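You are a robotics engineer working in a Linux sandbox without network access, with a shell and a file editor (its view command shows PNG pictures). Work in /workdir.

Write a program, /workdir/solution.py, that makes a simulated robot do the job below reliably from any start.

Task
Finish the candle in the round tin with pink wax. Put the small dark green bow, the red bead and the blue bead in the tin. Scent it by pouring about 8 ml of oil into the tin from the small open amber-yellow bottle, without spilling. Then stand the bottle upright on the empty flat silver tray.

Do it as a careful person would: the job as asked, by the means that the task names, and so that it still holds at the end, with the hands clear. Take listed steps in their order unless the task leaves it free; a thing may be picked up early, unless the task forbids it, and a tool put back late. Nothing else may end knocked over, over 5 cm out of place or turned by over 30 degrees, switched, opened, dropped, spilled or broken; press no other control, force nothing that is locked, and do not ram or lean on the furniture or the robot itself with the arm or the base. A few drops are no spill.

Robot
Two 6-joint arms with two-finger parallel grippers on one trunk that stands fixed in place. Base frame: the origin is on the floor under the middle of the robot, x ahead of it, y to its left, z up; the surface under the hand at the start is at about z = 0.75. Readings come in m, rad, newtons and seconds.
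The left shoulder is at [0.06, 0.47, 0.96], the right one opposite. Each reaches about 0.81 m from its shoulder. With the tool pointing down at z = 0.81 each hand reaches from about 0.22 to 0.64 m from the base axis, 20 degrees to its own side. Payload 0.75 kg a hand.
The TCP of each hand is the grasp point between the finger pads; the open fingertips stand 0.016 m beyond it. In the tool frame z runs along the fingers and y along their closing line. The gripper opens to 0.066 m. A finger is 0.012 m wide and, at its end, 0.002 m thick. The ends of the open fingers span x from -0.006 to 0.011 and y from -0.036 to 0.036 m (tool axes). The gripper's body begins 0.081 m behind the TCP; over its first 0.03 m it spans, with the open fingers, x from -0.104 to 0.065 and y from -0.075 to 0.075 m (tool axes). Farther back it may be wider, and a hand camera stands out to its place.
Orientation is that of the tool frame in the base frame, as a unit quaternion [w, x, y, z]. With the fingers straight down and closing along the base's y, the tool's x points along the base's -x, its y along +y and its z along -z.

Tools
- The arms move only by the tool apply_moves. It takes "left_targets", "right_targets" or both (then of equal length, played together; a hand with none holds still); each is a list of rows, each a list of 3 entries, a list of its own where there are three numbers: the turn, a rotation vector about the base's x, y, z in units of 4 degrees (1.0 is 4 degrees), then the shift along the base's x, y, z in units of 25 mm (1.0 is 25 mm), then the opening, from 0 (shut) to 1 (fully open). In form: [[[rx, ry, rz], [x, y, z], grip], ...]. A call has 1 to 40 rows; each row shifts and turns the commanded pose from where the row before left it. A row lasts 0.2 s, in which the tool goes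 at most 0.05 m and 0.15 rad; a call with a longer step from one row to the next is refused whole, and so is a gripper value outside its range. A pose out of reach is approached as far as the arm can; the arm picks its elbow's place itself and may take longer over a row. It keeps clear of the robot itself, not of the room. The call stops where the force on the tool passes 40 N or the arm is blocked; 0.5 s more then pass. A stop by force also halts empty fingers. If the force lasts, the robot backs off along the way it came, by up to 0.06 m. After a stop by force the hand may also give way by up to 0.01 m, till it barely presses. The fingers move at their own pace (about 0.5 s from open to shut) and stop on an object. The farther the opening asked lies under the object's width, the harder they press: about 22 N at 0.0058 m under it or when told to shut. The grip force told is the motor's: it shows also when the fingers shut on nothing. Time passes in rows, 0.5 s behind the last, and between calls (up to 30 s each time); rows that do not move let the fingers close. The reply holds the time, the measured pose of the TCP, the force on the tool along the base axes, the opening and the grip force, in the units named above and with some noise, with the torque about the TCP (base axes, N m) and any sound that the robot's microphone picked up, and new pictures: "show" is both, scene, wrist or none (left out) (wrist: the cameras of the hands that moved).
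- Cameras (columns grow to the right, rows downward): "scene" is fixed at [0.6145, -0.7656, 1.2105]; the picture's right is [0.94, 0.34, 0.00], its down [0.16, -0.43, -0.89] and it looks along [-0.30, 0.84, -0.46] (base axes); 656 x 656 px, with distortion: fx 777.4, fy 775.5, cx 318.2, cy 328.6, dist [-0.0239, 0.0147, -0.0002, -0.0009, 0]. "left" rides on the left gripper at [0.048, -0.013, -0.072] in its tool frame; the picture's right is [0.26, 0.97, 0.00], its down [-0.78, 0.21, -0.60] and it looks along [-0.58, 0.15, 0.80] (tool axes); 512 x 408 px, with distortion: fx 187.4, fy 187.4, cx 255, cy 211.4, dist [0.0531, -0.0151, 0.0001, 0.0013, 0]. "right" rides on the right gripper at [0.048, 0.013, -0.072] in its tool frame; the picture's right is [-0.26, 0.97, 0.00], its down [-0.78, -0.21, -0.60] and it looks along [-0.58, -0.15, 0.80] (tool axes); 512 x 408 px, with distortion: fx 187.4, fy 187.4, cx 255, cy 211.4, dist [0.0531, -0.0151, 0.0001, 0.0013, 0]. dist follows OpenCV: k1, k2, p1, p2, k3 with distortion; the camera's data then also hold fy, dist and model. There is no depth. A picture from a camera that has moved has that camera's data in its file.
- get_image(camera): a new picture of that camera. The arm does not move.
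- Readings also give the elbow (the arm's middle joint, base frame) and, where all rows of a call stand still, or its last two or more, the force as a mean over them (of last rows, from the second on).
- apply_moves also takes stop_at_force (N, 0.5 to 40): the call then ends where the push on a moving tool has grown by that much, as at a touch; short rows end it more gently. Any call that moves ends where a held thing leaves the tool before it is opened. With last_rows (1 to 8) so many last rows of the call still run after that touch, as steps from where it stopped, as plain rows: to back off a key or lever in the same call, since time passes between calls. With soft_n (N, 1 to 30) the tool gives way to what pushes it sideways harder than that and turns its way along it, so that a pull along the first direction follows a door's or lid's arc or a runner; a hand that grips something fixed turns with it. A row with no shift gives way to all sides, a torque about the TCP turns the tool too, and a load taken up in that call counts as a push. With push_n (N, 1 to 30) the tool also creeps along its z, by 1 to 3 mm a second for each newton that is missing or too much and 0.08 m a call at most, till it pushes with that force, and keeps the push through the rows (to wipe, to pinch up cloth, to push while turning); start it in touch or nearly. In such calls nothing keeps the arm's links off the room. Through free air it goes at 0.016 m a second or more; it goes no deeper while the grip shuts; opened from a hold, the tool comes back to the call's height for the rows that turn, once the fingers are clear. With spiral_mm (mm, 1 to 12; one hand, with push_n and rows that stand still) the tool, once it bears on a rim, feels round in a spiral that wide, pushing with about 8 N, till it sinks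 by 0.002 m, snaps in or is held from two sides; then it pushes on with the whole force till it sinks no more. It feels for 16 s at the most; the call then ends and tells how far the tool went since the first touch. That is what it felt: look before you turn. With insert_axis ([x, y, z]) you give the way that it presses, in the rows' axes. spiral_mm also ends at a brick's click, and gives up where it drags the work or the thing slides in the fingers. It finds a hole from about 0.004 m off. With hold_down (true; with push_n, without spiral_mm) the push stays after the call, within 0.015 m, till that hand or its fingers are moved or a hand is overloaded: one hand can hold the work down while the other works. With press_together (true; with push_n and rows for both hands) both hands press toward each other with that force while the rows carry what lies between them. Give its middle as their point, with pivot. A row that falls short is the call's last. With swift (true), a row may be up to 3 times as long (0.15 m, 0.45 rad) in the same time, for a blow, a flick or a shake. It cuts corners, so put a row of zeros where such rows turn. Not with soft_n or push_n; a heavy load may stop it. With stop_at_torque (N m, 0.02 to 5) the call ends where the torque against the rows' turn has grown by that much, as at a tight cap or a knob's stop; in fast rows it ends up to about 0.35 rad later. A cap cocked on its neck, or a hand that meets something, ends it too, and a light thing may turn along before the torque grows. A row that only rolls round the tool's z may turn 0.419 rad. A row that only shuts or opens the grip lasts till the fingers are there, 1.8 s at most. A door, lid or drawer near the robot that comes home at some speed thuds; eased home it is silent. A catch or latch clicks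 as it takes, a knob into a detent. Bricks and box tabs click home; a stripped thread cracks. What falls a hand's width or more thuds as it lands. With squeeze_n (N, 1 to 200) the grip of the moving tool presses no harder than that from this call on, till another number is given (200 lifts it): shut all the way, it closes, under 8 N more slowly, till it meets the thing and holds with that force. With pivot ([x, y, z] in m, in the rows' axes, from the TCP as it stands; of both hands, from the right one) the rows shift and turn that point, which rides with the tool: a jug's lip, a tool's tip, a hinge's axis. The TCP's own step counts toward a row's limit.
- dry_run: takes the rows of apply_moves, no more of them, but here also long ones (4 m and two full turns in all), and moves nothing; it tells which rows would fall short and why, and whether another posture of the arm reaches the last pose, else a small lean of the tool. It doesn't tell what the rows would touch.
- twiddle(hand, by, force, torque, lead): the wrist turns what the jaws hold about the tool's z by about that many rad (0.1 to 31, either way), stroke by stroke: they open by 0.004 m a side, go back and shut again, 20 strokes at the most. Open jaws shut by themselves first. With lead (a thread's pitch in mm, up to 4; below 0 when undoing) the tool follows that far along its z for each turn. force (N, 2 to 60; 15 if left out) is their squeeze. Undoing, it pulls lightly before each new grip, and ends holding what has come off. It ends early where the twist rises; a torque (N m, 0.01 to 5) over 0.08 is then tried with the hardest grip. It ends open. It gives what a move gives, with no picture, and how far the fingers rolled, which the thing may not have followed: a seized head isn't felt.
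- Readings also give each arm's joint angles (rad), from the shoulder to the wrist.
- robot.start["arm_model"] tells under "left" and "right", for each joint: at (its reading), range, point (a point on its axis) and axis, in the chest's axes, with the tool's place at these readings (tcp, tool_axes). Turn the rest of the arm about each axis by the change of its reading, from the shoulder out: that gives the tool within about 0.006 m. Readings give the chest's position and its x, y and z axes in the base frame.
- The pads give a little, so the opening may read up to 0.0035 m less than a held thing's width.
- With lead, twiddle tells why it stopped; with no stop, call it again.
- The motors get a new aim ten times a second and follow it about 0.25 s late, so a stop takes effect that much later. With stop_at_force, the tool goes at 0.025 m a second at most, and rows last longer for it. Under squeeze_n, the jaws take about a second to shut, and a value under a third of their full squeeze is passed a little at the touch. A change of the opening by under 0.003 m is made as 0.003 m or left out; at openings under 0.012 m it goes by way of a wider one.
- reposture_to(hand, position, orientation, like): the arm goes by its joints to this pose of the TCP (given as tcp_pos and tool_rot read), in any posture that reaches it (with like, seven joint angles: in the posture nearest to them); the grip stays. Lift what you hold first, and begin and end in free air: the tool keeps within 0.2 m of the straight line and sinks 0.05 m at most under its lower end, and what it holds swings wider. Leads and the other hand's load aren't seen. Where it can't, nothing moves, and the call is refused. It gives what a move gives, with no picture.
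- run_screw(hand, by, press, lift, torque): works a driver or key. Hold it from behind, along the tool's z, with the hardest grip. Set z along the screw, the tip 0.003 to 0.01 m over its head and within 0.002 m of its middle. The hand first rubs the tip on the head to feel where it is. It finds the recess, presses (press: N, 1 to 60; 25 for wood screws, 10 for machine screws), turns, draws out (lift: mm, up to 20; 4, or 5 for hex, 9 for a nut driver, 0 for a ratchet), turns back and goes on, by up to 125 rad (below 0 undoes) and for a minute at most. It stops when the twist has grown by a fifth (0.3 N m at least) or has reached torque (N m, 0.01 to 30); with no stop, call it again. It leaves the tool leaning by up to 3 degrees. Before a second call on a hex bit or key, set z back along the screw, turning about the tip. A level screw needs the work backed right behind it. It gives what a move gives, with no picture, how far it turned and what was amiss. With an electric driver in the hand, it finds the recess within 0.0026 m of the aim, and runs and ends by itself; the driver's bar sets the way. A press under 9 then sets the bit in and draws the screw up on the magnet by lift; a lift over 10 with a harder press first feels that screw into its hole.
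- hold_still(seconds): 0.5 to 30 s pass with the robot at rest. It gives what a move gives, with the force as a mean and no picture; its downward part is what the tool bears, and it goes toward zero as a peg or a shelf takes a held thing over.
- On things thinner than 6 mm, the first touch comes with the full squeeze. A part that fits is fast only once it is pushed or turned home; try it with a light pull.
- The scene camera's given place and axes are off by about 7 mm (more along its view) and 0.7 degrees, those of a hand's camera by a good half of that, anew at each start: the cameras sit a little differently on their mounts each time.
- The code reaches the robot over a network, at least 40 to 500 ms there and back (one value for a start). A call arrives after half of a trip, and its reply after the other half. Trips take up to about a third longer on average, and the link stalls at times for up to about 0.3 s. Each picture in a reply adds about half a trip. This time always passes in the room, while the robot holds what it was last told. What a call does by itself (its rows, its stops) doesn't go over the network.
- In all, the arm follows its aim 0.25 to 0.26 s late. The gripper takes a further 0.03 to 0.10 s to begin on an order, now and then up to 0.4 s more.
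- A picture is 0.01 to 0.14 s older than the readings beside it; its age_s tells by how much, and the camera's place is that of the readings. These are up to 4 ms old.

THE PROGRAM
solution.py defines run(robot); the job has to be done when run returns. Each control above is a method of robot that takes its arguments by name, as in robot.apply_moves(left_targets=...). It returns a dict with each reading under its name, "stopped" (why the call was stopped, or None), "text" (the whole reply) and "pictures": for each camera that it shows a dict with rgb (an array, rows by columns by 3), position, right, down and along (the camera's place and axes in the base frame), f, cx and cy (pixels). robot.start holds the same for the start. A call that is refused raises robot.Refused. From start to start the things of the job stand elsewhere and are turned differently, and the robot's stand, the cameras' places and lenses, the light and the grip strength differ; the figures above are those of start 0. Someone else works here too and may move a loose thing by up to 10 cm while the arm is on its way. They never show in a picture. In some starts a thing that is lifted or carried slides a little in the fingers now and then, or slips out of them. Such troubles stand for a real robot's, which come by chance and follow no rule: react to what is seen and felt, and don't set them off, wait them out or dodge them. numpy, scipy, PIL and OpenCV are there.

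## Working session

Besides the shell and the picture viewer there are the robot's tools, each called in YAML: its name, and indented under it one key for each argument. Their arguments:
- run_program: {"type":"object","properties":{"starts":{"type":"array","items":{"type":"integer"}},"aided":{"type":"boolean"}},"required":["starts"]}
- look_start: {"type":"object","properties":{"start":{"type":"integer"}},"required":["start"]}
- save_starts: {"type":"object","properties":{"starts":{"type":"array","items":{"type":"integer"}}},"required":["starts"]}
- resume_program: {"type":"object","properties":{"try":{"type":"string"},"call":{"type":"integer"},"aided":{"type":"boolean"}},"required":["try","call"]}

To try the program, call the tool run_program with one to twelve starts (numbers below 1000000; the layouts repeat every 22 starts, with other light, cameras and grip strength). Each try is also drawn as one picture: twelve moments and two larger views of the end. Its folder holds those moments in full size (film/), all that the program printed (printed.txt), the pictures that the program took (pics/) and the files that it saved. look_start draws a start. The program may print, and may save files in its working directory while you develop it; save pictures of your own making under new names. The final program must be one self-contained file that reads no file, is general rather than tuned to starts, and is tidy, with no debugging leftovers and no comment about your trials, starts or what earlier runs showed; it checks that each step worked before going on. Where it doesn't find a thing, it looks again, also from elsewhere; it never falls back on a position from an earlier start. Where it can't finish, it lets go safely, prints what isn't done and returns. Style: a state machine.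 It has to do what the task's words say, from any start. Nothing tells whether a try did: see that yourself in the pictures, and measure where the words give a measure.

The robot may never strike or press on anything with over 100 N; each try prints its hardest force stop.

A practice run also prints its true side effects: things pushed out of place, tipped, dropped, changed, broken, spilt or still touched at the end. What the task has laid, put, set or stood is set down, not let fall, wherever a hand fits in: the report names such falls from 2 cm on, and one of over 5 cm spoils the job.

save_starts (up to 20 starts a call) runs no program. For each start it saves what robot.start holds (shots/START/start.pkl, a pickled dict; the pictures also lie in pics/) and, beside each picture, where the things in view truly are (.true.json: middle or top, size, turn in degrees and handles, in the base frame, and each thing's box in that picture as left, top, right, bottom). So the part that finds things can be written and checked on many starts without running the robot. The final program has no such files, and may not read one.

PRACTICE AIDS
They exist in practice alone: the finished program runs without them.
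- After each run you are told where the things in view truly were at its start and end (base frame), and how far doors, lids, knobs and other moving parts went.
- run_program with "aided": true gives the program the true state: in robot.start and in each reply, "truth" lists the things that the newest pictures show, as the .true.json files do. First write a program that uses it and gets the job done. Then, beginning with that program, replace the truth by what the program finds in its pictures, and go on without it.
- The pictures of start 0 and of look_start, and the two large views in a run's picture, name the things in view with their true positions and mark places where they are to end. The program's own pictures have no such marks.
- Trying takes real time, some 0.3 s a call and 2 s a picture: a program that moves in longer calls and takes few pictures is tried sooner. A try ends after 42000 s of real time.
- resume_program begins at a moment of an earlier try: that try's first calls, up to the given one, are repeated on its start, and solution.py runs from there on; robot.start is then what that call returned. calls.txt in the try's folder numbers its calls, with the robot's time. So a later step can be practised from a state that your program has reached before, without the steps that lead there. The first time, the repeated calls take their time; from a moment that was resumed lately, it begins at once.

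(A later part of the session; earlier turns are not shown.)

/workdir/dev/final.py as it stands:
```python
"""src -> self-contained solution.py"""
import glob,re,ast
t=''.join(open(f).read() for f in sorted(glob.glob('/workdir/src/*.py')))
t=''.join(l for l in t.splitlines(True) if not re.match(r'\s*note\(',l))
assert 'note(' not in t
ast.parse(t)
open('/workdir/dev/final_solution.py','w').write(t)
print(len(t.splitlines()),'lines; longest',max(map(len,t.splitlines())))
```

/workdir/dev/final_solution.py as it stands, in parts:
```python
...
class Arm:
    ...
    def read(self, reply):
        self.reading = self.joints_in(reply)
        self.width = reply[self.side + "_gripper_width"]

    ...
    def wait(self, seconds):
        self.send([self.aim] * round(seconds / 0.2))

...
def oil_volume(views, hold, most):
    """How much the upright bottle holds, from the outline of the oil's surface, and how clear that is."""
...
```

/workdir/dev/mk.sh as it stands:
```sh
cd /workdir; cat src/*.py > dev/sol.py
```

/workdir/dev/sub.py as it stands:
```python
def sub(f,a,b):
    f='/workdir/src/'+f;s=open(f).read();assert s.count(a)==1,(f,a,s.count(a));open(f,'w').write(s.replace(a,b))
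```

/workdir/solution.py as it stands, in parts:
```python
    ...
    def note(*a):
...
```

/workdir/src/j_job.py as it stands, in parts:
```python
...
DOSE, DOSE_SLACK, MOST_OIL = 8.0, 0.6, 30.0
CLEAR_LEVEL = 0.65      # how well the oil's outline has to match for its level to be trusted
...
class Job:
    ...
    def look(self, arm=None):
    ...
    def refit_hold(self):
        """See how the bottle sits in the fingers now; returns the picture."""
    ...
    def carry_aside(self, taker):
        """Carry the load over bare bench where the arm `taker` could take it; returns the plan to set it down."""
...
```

```bash
cd /workdir/src; cat j_job.py
```

```text
# ---------------------------------------------------------------------------------------------
# The job

DOSE, DOSE_SLACK, MOST_OIL = 8.0, 0.6, 30.0
CLEAR_LEVEL = 0.65      # how well the oil's outline has to match for its level to be trusted
MOST_STEPS, MOST_TROUBLES, MOST_DRAUGHTS, MOST_LOOKS = 200, 10, 12, 5

# Poses for looking over the bench from above all that stands on it: x, y, and heading and lean in degrees.
LOOKOUTS = {
    "right": ((0.4, -0.4, -90, 0), (0.45, -0.3, -30, 0), (0.55, -0.2, 0, 30), (0.45, -0.15, -30, 0), (0.35, -0.05, -30, 30),
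              (0.3, -0.05, 30, 0), (0.45, -0.15, 30, 0), (0.3, -0.2, 30, 30), (0.4, -0.3, 60, 30), (0.4, -0.2, 110, 20)),
    "left": ((0.48, 0.25, 30, 0), (0.45, 0.15, 30, 0), (0.45, 0.15, -30, 0), (0.5, 0.1, -30, 30), (0.3, 0.1, 0, 0),
             (0.3, -0.1, -60, 30), (0.3, 0.05, -90, 45), (0.35, 0.05, -120, 0)),
}
LOOKOUT_LEVEL = TABLE + 0.205


class Job:
    """The state machine. Each state is a method that returns the next; any Trouble leads to `recover`."""

    def __init__(self, robot):
        self.robot, self.room = robot, Room()
        self.arms = [Arm(robot, "right"), Arm(robot, "left")]
        self.gains = {camera: white_balance(picture["rgb"]) for camera, picture in robot.start["pictures"].items()}
        self.scene_errors, self.calibrated = np.zeros(6), False
        self.bare = None                    # places on the bench with nothing around them
        self.arm = self.arms[0]             # the one at work
        self.target = None                  # the thing that it works on
        self.axes = None                    # the tool's axes for taking that
        self.holding, self.hold = False, PLAIN_HOLD
        self.full = self.left = None        # the oil in the bottle at first and now
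        self.tilted = None                  # the tool's axes in a draught that hasn't been gauged yet
        self.tilt_error = 0.0               # how much more tilt the oil needs than reckoned
        self.may_be_sunk = False            # the bow has been at the tin, where it can sink out of sight
        self.on_tray = False
        self.troubles = self.troubles_at_lift = self.draughts = 0

    def run(self):
        state, steps = self.survey, 0
        while state:
            steps += 1
            if steps == MOST_STEPS:
                state = self.give_up
            try:
                note("==", state.__name__, self.target, self.arm.side)
                state = state()
            except (Trouble, self.robot.Refused) as trouble:
                print(f"{state.__name__}: {trouble}")
                note("TROUBLE", trouble)
                self.troubles += 1
                state = None if state == self.give_up else self.recover if self.troubles < MOST_TROUBLES else self.give_up
        for name in TRINKETS:
            if name not in self.room.in_tin:
                print(f"not done: the {name} is not in the tin")
        print(f"{'not done: ' * self.needs_oil}{self.poured:.1f} ml of {DOSE:.0f} ml of oil are poured")
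        if not self.on_tray:
            print("not done: the bottle does not stand on the tray")

    @property
    def poured(self):
        return 0.0 if self.full is None else self.full - self.left

    @property
    def needs_oil(self):
        return bool(self.poured < DOSE - DOSE_SLACK)

    # ----- Looking

    def look(self, arm=None):
        camera = arm.side if arm else "scene"
        picture = self.robot.get_image(camera=camera)["pictures"][camera]
        view = View(picture, self.gains[camera], arm.errors if arm else self.scene_errors, arm)
        for place, axes, width in [] if arm else [(*other.pose, other.width) for other in self.arms]:
            finger = FINGER_SHELL + [0, width / 2, 0]
            for part in (HAND_SHELL, finger, finger * [1, -1, 1]):
                view.hide(view.project(place + part @ axes.T))
        return view

    def locate(self, name, views, tolerance=0.0):
        """Look for a thing near its last place, or anywhere if it has none; note a change over `tolerance`."""
        known = self.room.places.get(name)
        near, within = (BENCH_MIDDLE, BENCH_REACH) if known is None else (known, 0.125)
        place, heading = None, 0.0
        if name == TRAY:
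            place, heading, match = find_tray(views)
            found = match > 0.5
        elif name in ROUND:
            place, match = find_round(name, views, near, within)
            found = match > (0.28 if known is not None and length(place - known) < 0.006 else 0.42)
        else:
            seen = find_small(name, views, near, within)
            found = seen is not None
            if found:
                place, heading = seen.place, seen.heading
        note("  see" if found else "  NOT SEEN", name, views[0].arm.side if views[0].arm else "scene", place is not None and place[:2] * 1e3, "moved", known is not None and place is not None and (place - near)[:2] * 1e3, round(float(match if name in (TRAY, *ROUND) else seen.strength if seen else 0), 2))
        if found and (known is None or length((place - known)[:2]) > tolerance):
            self.room.places[name], self.room.headings[name] = np.r_[place[:2], TABLE], heading
        return found

    def shift_of(self, name, tolerance=0.0):
        """Find a thing again with the hand's camera, else with the scene camera; returns how far it has moved."""
        before = self.room.places[name]
        if not (self.locate(name, [self.look(self.arm)], tolerance) or self.locate(name, [self.look()], 0.008)):
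            raise Trouble(f"the {name} is not seen")
        return length(self.room.places[name] - before)

    def watch(self):
        """Notice from the scene camera whether anything has been moved."""
        view = self.look()
        for name in (BOTTLE, TIN, TRAY, *TRINKETS):
            if name in self.room.places:
                self.locate(name, [view], 0.02 if name == TRAY else 0.012)

    def look_into_tin(self, view, names):
        for name in names:
            place = find_in_wax(name, view, self.room.places[TIN])
            if place is not None:
                self.room.in_tin[name] = place - self.room.places[TIN]

    def check_hold(self):
        least, most = (0.024, 0.038) if self.target == BOTTLE else (0.003, 0.023)
        self.holding = least < self.arm.width < most
        if not self.holding:
            raise Trouble(f"the {self.target} is not in the hand")

    def refit_hold(self):
        """See how the bottle sits in the fingers now; returns the picture."""
        self.check_hold()
        view = self.look(self.arm)
        hold, match = find_hold(view)
        note("  hold", tool_axes(0, BOTTLE_LEAN) @ (hold.foot + BOTTLE_GRIP * hold.axis) * 1e3, np.degrees(tool_axes(0, BOTTLE_LEAN) @ hold.axis)[:2], round(match, 2), self.arm.width)
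        if match < 0.33:
            raise Trouble("the bottle is not seen in the hand")
        self.hold = hold
        return view

    def gauge_oil(self):
        """Let the oil come to rest and see how much is left, if need be over bare bench."""
        for again in (False, True):
            if again:
                self.carry_aside(self.arm)
            self.arm.wait(2.4)
            views = [self.refit_hold(), self.look(self.arm)]
            left, match = oil_volume(views, self.hold, MOST_OIL if self.full is None else self.left + 1.5)
            note("  OIL", round(left, 2), round(match, 2), "expected")
            if match > CLEAR_LEVEL:
                break
        if self.tilted is None:
            if match < 0.3:
                raise Trouble("the level of the oil is not seen")
            self.full = left
        elif match > CLEAR_LEVEL:
            self.tilt_error = min(self.hold.tilt(self.tilted) - tilt_keeping(left), self.tilt_error + 0.02)
        else:       # a shallow puddle has no clear outline, so go by the tilt
            left = min(self.left, kept_at(self.hold.tilt(self.tilted) - self.tilt_error))
        self.left, self.tilted = left, None

    # ----- Moving

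    def travel(self, place, axes):
        """Go to a pose by a way that is clear of everything."""
        arm, with_bottle = self.arm, self.holding and self.target == BOTTLE
        shell = self.hold.shell() if with_bottle else hand_shell(max(arm.opening, arm.width))
        path = self.room.route(arm, arm.posture_at(place, axes), shell, 0.02 if self.holding else 0.2,
                               self.hold.axis if with_bottle else None)
        arm.follow(path, 0.1 if self.holding else 0.15)
        note("  travel", len(path), (arm.pose[0] - place) * 1e3, arm.posture, "top", arm.forward(path)[0][:, 2].max().round(3))

    def reach(self, place, axes, within=0.0015):
        """Move straight to a pose near by and close in on it."""
        if length(place - self.arm.pose[0]) > 0.008:
            self.arm.slide(place, axes)
        left = self.arm.settle(place, axes, within)
        note("  reach", (self.arm.pose[0] - place) * 1e3)
        if left > 0.008:
            raise Trouble(f"the {self.arm.side} hand does not get to its place")

    def withdraw(self):
        place, axes = self.arm.pose
        self.arm.slide(place + withdrawal(self.target, axes), axes)

    def park(self):
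        place = np.array([0.3, -0.45 * self.arm.mirror, 1.0])
        if length(self.arm.pose[0] - place) > 0.03:
            self.travel(place, tool_axes(0, 0))

    def use(self, arm):
        if arm is not self.arm:
            self.park()
            self.arm = arm

    def close_hand(self):
        self.arm.grip(0, squeeze_n=25 if self.target == BOTTLE else 15)
        note("  closed", self.arm.width)
        self.check_hold()
        del self.room.places[self.target]
        self.troubles_at_lift = self.troubles
        place, axes = self.arm.pose
        self.arm.slide(place + CARRY, axes)
        self.check_hold()

    def open_hand(self, opening=None):
        self.holding = False
        self.arm.grip(opening or (FULL_OPENING if self.target == BOTTLE else TRINKET_OPENING))

    def set_down(self, plan):
        """Lower the load from over its place till it stands, let go and draw back."""
        self.reach(plan.place + 0.008 * UP, plan.axes, 0.003)
        self.arm.touch(plan.place, plan.axes)
        note("  down", (self.arm.pose[0] - plan.place) * 1e3)
        self.check_hold()
        place, axes = self.arm.pose
        self.room.places[self.target] = np.r_[(place + axes @ (self.hold.foot if self.target == BOTTLE else NIP))[:2], TABLE]
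        self.open_hand()
        self.withdraw()

    def carry_aside(self, taker):
        """Carry the load over bare bench where the arm `taker` could take it; returns the plan to set it down."""
        anchors = [self.arm.pose[0]] if taker is self.arm else [self.arm.shoulder, taker.shoulder]
        spots = self.bare[np.argsort(length(self.bare[:, None] - anchors).max(1))[:40]]
        taking = np.array([plan_take(self.room, taker, self.target, spot).score for spot in spots])
        plan = plan_set(self.room, self.arm, self.target, self.hold, spots, taking)
        if not plan:
            raise Trouble(f"there is no place to put the {self.target} down")
        self.travel(plan.place + CARRY, plan.axes)
        return plan

    # ----- States

    def survey(self):
        """Look over the whole bench with all cameras."""
        views = []
        self.use(self.arms[0])
        for arm in self.arms[::-1]:
            self.use(arm)
            arm.opening = FULL_OPENING
            for x, y, heading, lean in LOOKOUTS[arm.side]:
                self.travel(np.array([x, y, LOOKOUT_LEVEL]), tool_axes(math.radians(heading), math.radians(lean)))
                views.append(self.look(arm))
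        self.park()
        views.append(self.look())
        if not self.calibrated:
            calibrate(self.arms, views)
            self.calibrated = True
            note("  errors", *[a.errors * 1e3 for a in self.arms], self.scene_errors * 1e3)
        room = self.room
        room.places = {}
        room.places[POT], room.headings[POT], match = find_pot(views)
        note("  pot", room.places[POT], np.degrees(room.headings[POT]), match)
        if match < 0.5:
            del room.places[POT]
        missing = [name for name in (TIN, BOTTLE, TRAY) if not self.locate(name, views)]
        if missing:
            raise Trouble("not seen: " + ", ".join(missing))
        for name in (CAP, PALE_BEAD, *TRINKETS):
            if name in room.in_tin or self.locate(name, views) and length(room.places[name] - room.places[TIN]) > TIN_RADIUS:
                continue
            room.places.pop(name, None)
            if name in TRINKETS:
                above = [view for view in views[:-1] if view.shows(room.places[TIN])]
                self.look_into_tin(min(above or views, key=lambda view: length((view.place - room.places[TIN])[:2])), [name])
                if name == BOW and self.may_be_sunk:
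                    room.in_tin.setdefault(name, np.zeros(3))
                if name not in room.in_tin:
                    raise Trouble(f"the {name} is not seen")
        grid = chart(TABLE)
        wood = cv2.blur(1.0 * (overhead(views, woodiness, grid) > 0.4), (19, 19))
        self.bare = grid[::8, ::8][wood[::8, ::8] > 0.93]
        return self.choose

    def choose(self):
        """Decide what to take next, and with which arm: best with one that can do all that follows."""
        room = self.room
        waiting = [name for name in TRINKETS if name not in room.in_tin] + [BOTTLE] * (self.needs_oil or not self.on_tray)
        if not waiting:
            return self.park
        self.target = name = waiting[0]
        self.watch()

        def worth(arm):
            if name == BOTTLE:
                onward = [plan_pour(room, arm, PLAIN_HOLD, math.pi / 2)] * self.needs_oil + [plan_stand(room, arm, PLAIN_HOLD)]
            else:
                onward = [plan_drop(room, arm, name)]
            taking = plan_take(room, arm, name, room.places[name])
            note("  worth", arm.side, np.array([plan.score for plan in [taking, *onward]]))
            return taking.score + sum(max(plan.score, floor) for plan, floor in zip(onward, (-3, -0.5)))

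        self.use(max(self.arms, key=worth))
        return self.approach

    def approach(self):
        """Bring the open hand near the target and see whether it is still there."""
        name = self.target
        for _ in range(MOST_LOOKS):
            plan = plan_take(self.room, self.arm, name, self.room.places[name])
            if not plan:
                raise Trouble(f"the {name} is out of reach")
            self.axes, self.arm.opening = plan.axes, FULL_OPENING if name == BOTTLE else TRINKET_OPENING
            self.travel(plan.place + withdrawal(name, plan.axes), plan.axes)
            if self.shift_of(name) < (0.02 if name == BOTTLE else 0.012):
                return self.grasp if name == BOTTLE else self.nip
        raise Trouble(f"the {name} does not stay in place")

    def nip(self):
        """Pick a trinket off the bench."""
        name, axes = self.target, self.axes
        for height in (0.022, 0.008):
            self.reach(nipping(self.room.places[name], axes) + height * UP, axes)
            if self.shift_of(name) > 0.008:
                raise Trouble(f"the {name} has moved")
        place = nipping(self.room.places[name], axes)
        self.reach(place + 0.008 * UP, axes)
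        self.arm.touch(place, axes)
        note("  down", (self.arm.pose[0] - place) * 1e3)
        self.close_hand()
        return self.deliver

    def grasp(self):
        """Take the bottle by its sides and lift it."""
        axes, foot = self.axes, self.room.places[BOTTLE]
        for back in (0.035, 0.0):
            self.reach(foot - axes @ PLAIN_HOLD.foot - back * axes[:, 2], axes)
            view = self.look(self.arm)
            hold, match = fit_hold(view, Hold((foot - view.tool[0]) @ view.tool[1], view.tool[1][2]),
                                   np.array([0.005, 0.004, 0.003, 0.02, 0.02]))
            note("  fit", (view.from_tool(hold.foot) - foot) * 1e3, round(match, 2))
            if match < 0.33:
                raise Trouble("the bottle is not between the fingers")
            foot = view.from_tool(hold.foot)
        self.reach(foot - axes @ PLAIN_HOLD.foot, axes)
        self.hold, self.on_tray = PLAIN_HOLD, False
        self.close_hand()
        self.refit_hold()
        return self.deliver

    def deliver(self):
        """See that the way is as it was, and go on with what the load is for."""
        self.watch()
        return self.drop if self.target != BOTTLE else self.pour if self.needs_oil else self.stand

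    def drop(self):
        """Carry the trinket to the tin, put it in and see that it lies there."""
        room, name = self.room, self.target
        for _ in range(MOST_LOOKS):
            plan, tin = plan_drop(room, self.arm, name), room.places[TIN]
            if not plan:
                return self.hand_over
            self.may_be_sunk = name == BOW
            self.travel(plan.place + 0.02 * UP, plan.axes)
            self.check_hold()
            if self.shift_of(TIN) < 0.008:
                break
        else:
            raise Trouble("the tin does not stay in place")
        place = plan.place + room.places[TIN] - tin
        self.reach(place + 0.02 * UP, plan.axes, 0.002)
        self.reach(place, plan.axes, 0.003)
        self.check_hold()
        self.open_hand(self.arm.width + 0.007)
        self.arm.slide(place + 0.045 * UP, plan.axes)
        self.open_hand()
        self.look_into_tin(self.look(self.arm), [name, *room.in_tin])
        if name not in room.in_tin:
            raise Trouble(f"the {name} is not seen in the tin")
        return self.choose

    def pour(self):
        """Pour one draught and see what is left; the first aims at half of the dose."""
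        arm = self.arm
        if self.full is None or self.tilted is not None:
            self.gauge_oil()
        if not self.needs_oil or self.draughts >= MOST_DRAUGHTS:
            return self.stand
        keep = self.left - (DOSE - self.poured) * (1 if self.poured > 1 else 0.5)
        tilt = min(tilt_keeping(keep) + self.tilt_error, math.radians(104))
        for _ in range(MOST_LOOKS):
            if self.hold.slipping:
                return self.regrip
            plan = plan_pour(self.room, arm, self.hold, tilt)
            if not plan:
                return self.hand_over
            if length(plan.place - arm.pose[0]) > 0.012 or length(turn_of(plan.axes @ arm.pose[1].T)) > 0.1:
                self.travel(plan.place, plan.axes)
                self.refit_hold()
            elif self.shift_of(TIN, 0.005) == 0:
                break
        else:
            raise Trouble("the tin does not stay in place")
        self.reach(plan.place, plan.axes, 0.003)
        self.draughts += 1
        rolled = self.hold.roll_for(min(tilt, tilt_keeping(self.left)) - 0.2)
        arm.roll(plan.way * rolled, 0.6)
        place, axes = arm.pose
        more = self.hold.roll_for(tilt) - self.hold.roll_for(self.hold.tilt(axes))
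        miss = (place + self.hold.lip(axes @ rot(2, plan.way * more))[0] - self.room.places[TIN])[:2]
        note("  half", (place - plan.place) * 1e3, "miss", miss * 1e3)
        if length(miss) > 0.013:
            raise Trouble("the lip is not over the tin")
        self.tilted = axes @ rot(2, plan.way * more)
        arm.roll(plan.way * more, 0.2)
        arm.wait(2)
        self.tilted = arm.pose[1]
        note("  POUR", np.degrees([tilt, self.hold.tilt(self.tilted), self.tilt_error]), "from", round(self.left, 2), "keep", round(keep, 2), "lip", (arm.pose[0] + self.hold.lip(arm.pose[1])[0] - self.room.places[TIN]) * 1e3)
        arm.roll(-plan.way * (rolled + more), 0.5)
        note("  back", (arm.pose[0] - plan.place) * 1e3)
        return self.pour

    def stand(self):
        """Stand the bottle on the tray."""
        for _ in range(MOST_LOOKS):
            plan, tray = plan_stand(self.room, self.arm, self.hold), self.room.places[TRAY]
            if not plan:
                return self.hand_over
            self.travel(plan.place + CARRY, plan.axes)
            foot = self.hold.foot
            self.locate(TRAY, [self.refit_hold(), self.look()], 0.015)
            if self.room.places[TRAY] is tray and length(self.hold.foot - foot) < 0.003:
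                self.set_down(plan)
                return self.inspect
        raise Trouble("the tray does not stay in place")

    def hand_over(self):
        """Leave the load to the other arm."""
        self.set_down(self.carry_aside(self.arms[self.arm is self.arms[0]]))
        return self.choose

    def regrip(self):
        """Put the bottle down, to take it anew."""
        self.set_down(self.carry_aside(self.arm))
        return self.choose

    def inspect(self):
        """See that the bottle stands on the tray."""
        room = self.room
        views = [self.look(self.arm)]
        self.park()
        views += [self.look(self.arm), self.look()]
        foot, match = find_round(BOTTLE, views, room.places[BOTTLE], 0.05, TRAY_FLOOR)
        self.locate(TRAY, views[1:], 0.015)
        note("  final", foot * 1e3, match)
        if match < 0.35 or (np.abs((foot - room.places[TRAY]) @ rot(2, room.headings[TRAY]))[:2] > TRAY_HALF - BOTTLE_RADIUS).any():
            raise Trouble("the bottle is not seen standing on the tray")
        self.on_tray = True
        return self.choose if self.draughts < MOST_DRAUGHTS else None

    def make_safe(self):
        """Have the bottle upright and a load clear of the bench; open and draw back an empty hand."""
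        arm = self.arm
        arm.wait(0.6)
        if self.holding and self.target == BOTTLE:
            up = arm.pose[1][2]
            arm.roll(math.atan2(-up[1], -up[0]), 0.5)
        self.holding = self.holding and arm.width > 0.003
        if not self.holding:
            self.open_hand()
        place, axes = arm.pose
        if place[2] < TABLE + (0.07 if self.holding and self.target == BOTTLE else 0.04 if self.holding else 0.1):
            if self.holding:
                arm.slide(place + 0.03 * UP, axes)
            else:
                self.withdraw()

    def recover(self):
        self.make_safe()
        self.room.whim = 0.15 * level(self.room.random.uniform(0, 2 * math.pi))
        if not self.holding:
            return self.survey
        return self.deliver if self.troubles < self.troubles_at_lift + 2 else self.regrip

    def give_up(self):
        """Let go safely and get out of the way."""
        self.make_safe()
        if self.holding:
            self.set_down(self.carry_aside(self.arm))
        self.park()


def run(robot):
    Job(robot).run()
```

```bash
cd /workdir/runs; ls | tail -30; for d in 019_* 020_*; do echo "== $d"; grep -E "OIL|POUR|ml of" $d/out.txt 2>/dev/null | cut -c1-150; done | head -220
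```

```text
018_start46
018_start48
018_start49
018_start50
018_start56
018_start58
018_start59
018_start62
018_start63
018_start64
019_start48
019_start49
019_start52
019_start54
019_start57
019_start60
019_start61
019_start65
020_start66
020_start67
020_start68
020_start69
020_start70
020_start71
020_start72
020_start73
020_start74
020_start75
020_start76
020_start77
== 019_start48
  OIL 11.15 0.88 expected
  POUR [88.26 88.03  0.  ] from 11.15 keep 7.15 lip [-0.59 -4.79 68.59]
  OIL 8.4 0.95 expected
  POUR [92.28 92.14  0.03] from 8.4 keep 3.41 lip [ 1.75  0.76 66.49]
  OIL 3.96 0.89 expected
  POUR [93.36 93.01  0.83] from 3.96 keep 3.19 lip [-0.96 -3.2  61.63]
  OIL 4.0 0.86 expected
  POUR [93.83 93.43  1.3 ] from 4.0 keep 3.19 lip [ 0.82 -1.96 64.69]
  OIL 3.22 0.85 expected
== 019_start49
  OIL 11.33 0.87 expected
  POUR [88.09 88.18  0.  ] from 11.33 keep 7.33 lip [-2.62 -0.04 61.71]
  OIL 7.37 0.92 expected
  POUR [93.04 92.72  0.94] from 7.37 keep 3.53 lip [-3.86  1.04 60.15]
  OIL 4.43 0.92 expected
  POUR [94.23 94.03  1.94] from 4.43 keep 3.38 lip [ 0.29  4.17 68.8 ]
  OIL 3.39 0.85 expected
== 019_start52
  OIL 11.26 0.92 expected
  POUR [88.16 88.15  0.  ] from 11.26 keep 7.26 lip [ 0.53 -3.37 69.01]
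  OIL 7.4 0.87 expected
  POUR [92.75 92.87  0.57] from 7.4 keep 3.47 lip [-0.36 -4.16 59.7 ]
  OIL 3.73 0.81 expected
== 019_start54
  OIL 11.45 0.92 expected
  POUR [87.97 87.67  0.  ] from 11.45 keep 7.45 lip [ 2.69  1.24 72.45]
  OIL 7.84 0.84 expected
  POUR [92.88 92.95  0.95] from 7.84 keep 3.67 lip [ 0.84  2.41 68.35]
  OIL 4.17 0.76 expected
  POUR [94.26 94.2   2.1 ] from 4.17 keep 3.49 lip [-0.54  6.9  57.01]
  OIL 3.98 0.72 expected
== 019_start57
  OIL 11.28 0.84 expected
  POUR [88.14 88.14  0.  ] from 11.28 keep 7.28 lip [-3.32  1.6  66.78]
  OIL 9.77 0.98 expected
  POUR [93.15 93.09  1.15] from 9.77 keep 3.6 lip [-2.37  0.88 64.28]
  OIL 4.13 0.95 expected
  POUR [94.22 94.16  1.86] from 4.13 keep 3.32 lip [-3.51  1.78 61.65]
  OIL 3.77 0.62 expected
  OIL 3.65 0.9 expected
== 019_start60
  OIL 11.41 0.86 expected
  POUR [88.02 87.82  0.  ] from 11.41 keep 7.41 lip [ 5.59  0.58 70.23]
  OIL 7.51 0.83 expected
  POUR [90.07 89.82 -1.93] from 7.51 keep 3.61 lip [ 3.7  -1.78 69.26]
  OIL 6.11 0.73 expected
  POUR [91.31 91.12 -0.78] from 6.11 keep 3.54 lip [ 2.34  3.21 70.17]
  OIL 3.88 0.68 expected
== 019_start61
== 019_start65
  OIL 11.3 0.94 expected
  POUR [88.12 88.01  0.  ] from 11.3 keep 7.3 lip [ 0.5  -3.94 77.27]
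  OIL 6.61 0.79 expected
  POUR [91.43 91.31 -0.75] from 6.61 keep 3.47 lip [ 3.11 -0.27 75.16]
  OIL 3.8 0.77 expected
== 020_start66
== 020_start67
  OIL 11.39 0.84 expected
  POUR [88.03 88.04  0.  ] from 11.39 keep 7.39 lip [ 4.39 -0.36 67.26]
  OIL 7.68 0.85 expected
  POUR [92.43 92.09  0.15] from 7.68 keep 3.39 lip [ 3.51 -0.93 74.04]
  OIL 4.4 0.77 expected
  POUR [93.47 92.73  1.19] from 4.4 keep 3.39 lip [-0.16  1.52 60.39]
  OIL 4.24 0.85 expected
  POUR [93.52 93.24  1.25] from 4.24 keep 3.39 lip [ 5.53 -0.16 76.02]
  OIL 3.9 0.77 expected
== 020_start68
  OIL 11.5 0.91 expected
  POUR [87.93 87.47  0.  ] from 11.5 keep 7.5 lip [-2.13 -0.25 72.53]
  OIL 8.7 0.91 expected
  POUR [91.92 91.68 -0.22] from 8.7 keep 3.5 lip [-4.41 -2.54 60.48]
  OIL 4.8 0.89 expected
  POUR [93.07 92.75  0.93] from 4.8 keep 3.5 lip [-0.29  1.12 69.56]
  OIL 4.79 0.86 expected
  POUR [93.01 93.    0.88] from 4.79 keep 3.5 lip [-0.34  0.88 68.58]
  OIL 3.02 0.7 expected
== 020_start69
  OIL 12.49 0.95 expected
  POUR [87.01 86.5   0.  ] from 12.49 keep 8.49 lip [ 2.71  0.39 72.61]
  OIL 8.19 0.87 expected
  POUR [90.36 90.49 -0.63] from 8.19 keep 4.49 lip [ 1.37 -6.42 63.69]
  OIL 6.96 0.86 expected
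  POUR [91.51 91.5   0.52] from 6.96 keep 4.49 lip [ 4.03 -0.67 69.91]
  OIL 4.3 0.75 expected
== 020_start70
  OIL 11.33 0.89 expected
  POUR [88.09 88.22  0.  ] from 11.33 keep 7.33 lip [ 2.78 -1.04 77.08]
  OIL 6.62 0.96 expected
  POUR [91.94 91.77 -0.42] from 6.62 keep 3.33 lip [ 0.35 -5.5  63.1 ]
  OIL 3.59 0.92 expected
== 020_start71
  OIL 11.27 0.82 expected
  POUR [88.15 88.05  0.  ] from 11.27 keep 7.27 lip [-0.63  2.   67.93]
  OIL 8.15 0.82 expected
  POUR [92.44 92.17  0.01] from 8.15 keep 3.27 lip [-0.27  1.57 62.87]
  OIL 3.85 0.66 expected
== 020_start72
  OIL 11.4 0.84 expected
  POUR [88.02 88.25  0.  ] from 11.4 keep 7.4 lip [ 4.61 -2.67 72.44]
  OIL 7.26 0.85 expected
  POUR [91.94 91.68 -0.32] from 7.26 keep 3.4 lip [ 4.12  0.7  65.83]
  OIL 3.88 0.87 expected
== 020_start73
  OIL 11.38 0.87 expected
  POUR [88.04 88.42  0.  ] from 11.38 keep 7.38 lip [ 4.44  2.62 67.02]
  OIL 5.93 0.87 expected
  POUR [91.12 91.12 -1.17] from 5.93 keep 3.38 lip [ 2.52 -0.71 66.08]
  OIL 3.69 0.83 expected
== 020_start74
  OIL 11.34 0.93 expected
  POUR [88.08 88.24  0.  ] from 11.34 keep 7.34 lip [ 0.73 -1.54 66.75]
  OIL 6.61 0.76 expected
  POUR [90.93 90.72 -1.41] from 6.61 keep 3.34 lip [ 2.35 -2.07 69.23]
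  OIL 5.24 0.64 expected
  OIL 5.28 0.71 expected
  POUR [92.03 91.54 -0.32] from 5.28 keep 3.34 lip [ 0.4  -0.02 72.94]
  OIL 4.73 0.63 expected
  OIL 4.7 0.58 expected
  POUR [92.03 91.54 -0.32] from 5.28 keep 3.34 lip [-5.31 -3.7  63.89]
  OIL 4.61 0.6 expected
  OIL 4.61 0.49 expected
  POUR [92.03 91.88 -0.32] from 5.28 keep 3.34 lip [-1.99 -2.79 65.07]
  OIL 3.25 0.57 expected
  OIL 3.34 0.63 expected
== 020_start75
  OIL 11.63 0.86 expected
  POUR [87.81 87.43  0.  ] from 11.63 keep 7.63 lip [-1.21 -3.09 69.74]
  OIL 8.09 0.94 expected
  POUR [91.31 91.52 -0.67] from 8.09 keep 3.63 lip [ 1.88 -3.67 68.5 ]
  OIL 4.23 0.87 expected
== 020_start76
  OIL 11.57 0.87 expected
  POUR [87.86 87.83  0.  ] from 11.57 keep 7.57 lip [ 1.57  0.11 69.78]
  OIL 6.84 0.83 expected
  POUR [91.94 91.82 -0.12] from 6.84 keep 3.57 lip [ 0.98  1.34 68.12]
  OIL 3.87 0.78 expected
== 020_start77
  OIL 11.42 0.89 expected
  POUR [88.   87.81  0.  ] from 11.42 keep 7.42 lip [ 3.41 -0.75 66.19]
  OIL 7.28 0.93 expected
  POUR [92.53 92.18  0.29] from 7.28 keep 3.42 lip [ 3.48  2.9  61.16]
  OIL 4.36 0.89 expected
  POUR [92.86 93.03  0.61] from 4.36 keep 3.42 lip [ 4.23  1.07 71.6 ]
  OIL 3.85 0.78 expected
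```

```bash
cd /workdir/dev && cat > ed.py <<'E'
from sub import sub
sub('j_job.py','''        for again in (False, True):
            if again:
                self.carry_aside(self.arm)
            self.arm.wait(2.4)
            views = [self.refit_hold(), self.look(self.arm)]
            left, match = oil_volume(views, self.hold, MOST_OIL if self.full is None else self.left + 1.5)
            note("  OIL", round(left, 2), round(match, 2), "expected")
            if match > CLEAR_LEVEL:
                break
''','''        left = math.inf
        for again in (False, True):
            if again:
                self.carry_aside(self.arm)
            self.arm.wait(2.4)
            views, before = [self.refit_hold(), self.look(self.arm)], left
            left, match = oil_volume(views, self.hold, MOST_OIL if self.full is None else self.left + 1.5)
            note("  OIL", round(left, 2), round(match, 2), "expected")
            clear = match > (FAINT_LEVEL if abs(left - before) < 0.4 else CLEAR_LEVEL)
            if clear:
                break
''')
sub('j_job.py','''        elif match > CLEAR_LEVEL:
''','''        elif clear:
''')
sub('j_job.py','''CLEAR_LEVEL = 0.65      # how well the oil's outline has to match for its level to be trusted
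''','''CLEAR_LEVEL, FAINT_LEVEL = 0.65, 0.48       # the match of the oil's outline that one gauging needs, or two that agree
''')
E
python3 ed.py && sh mk.sh && python3 final.py && cp final_solution.py ../solution.py && python3 -m pyflakes ../solution.py; python3 -c "
import ast,sys
t=open('/workdir/solution.py').read()
tree=ast.parse(t)
# unused locals
for f in ast.walk(tree):
    if isinstance(f,ast.FunctionDef):
        st={n.id for n in ast.walk(f) if isinstance(n,ast.Name) and isinstance(n.ctx,ast.Store)}
        ld={n.id for n in ast.walk(f) if isinstance(n,ast.Name) and isinstance(n.ctx,ast.Load)}
        args={a.arg for a in f.args.args}
        u=(st|args)-ld-{'_','self'}
        if u: print(f.name,u)
top={n.id for s in tree.body if isinstance(s,ast.Assign) for n in ast.walk(s) if isinstance(n,ast.Name) and isinstance(n.ctx,ast.Store)}|{s.name for s in tree.body if isinstance(s,(ast.FunctionDef,ast.ClassDef))}
ld={n.id for n in ast.walk(tree) if isinstance(n,ast.Name) and isinstance(n.ctx,ast.Load)}
print('unused top',top-ld)
m={f.name for c in tree.body if isinstance(c,ast.ClassDef) for f in c.body if isinstance(f,ast.FunctionDef)}
at={n.attr for n in ast.walk(tree) if isinstance(n,ast.Attribute) and isinstance(n.ctx,ast.Load)}
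print('unused methods',m-at)
print('unused attrs',{n.attr for n in ast.walk(tree) if isinstance(n,ast.Attribute) and isinstance(n.ctx,ast.Store)}-at)
"; grep -n "truth\|open(" ../solution.py; awk 'length>125' ../solution.py | wc -l
```

```text
1471 lines; longest 139
unused top {'run'}
unused methods {'__init__', '__bool__'}
unused attrs set()
19
python3.13: No module named pyflakes
```

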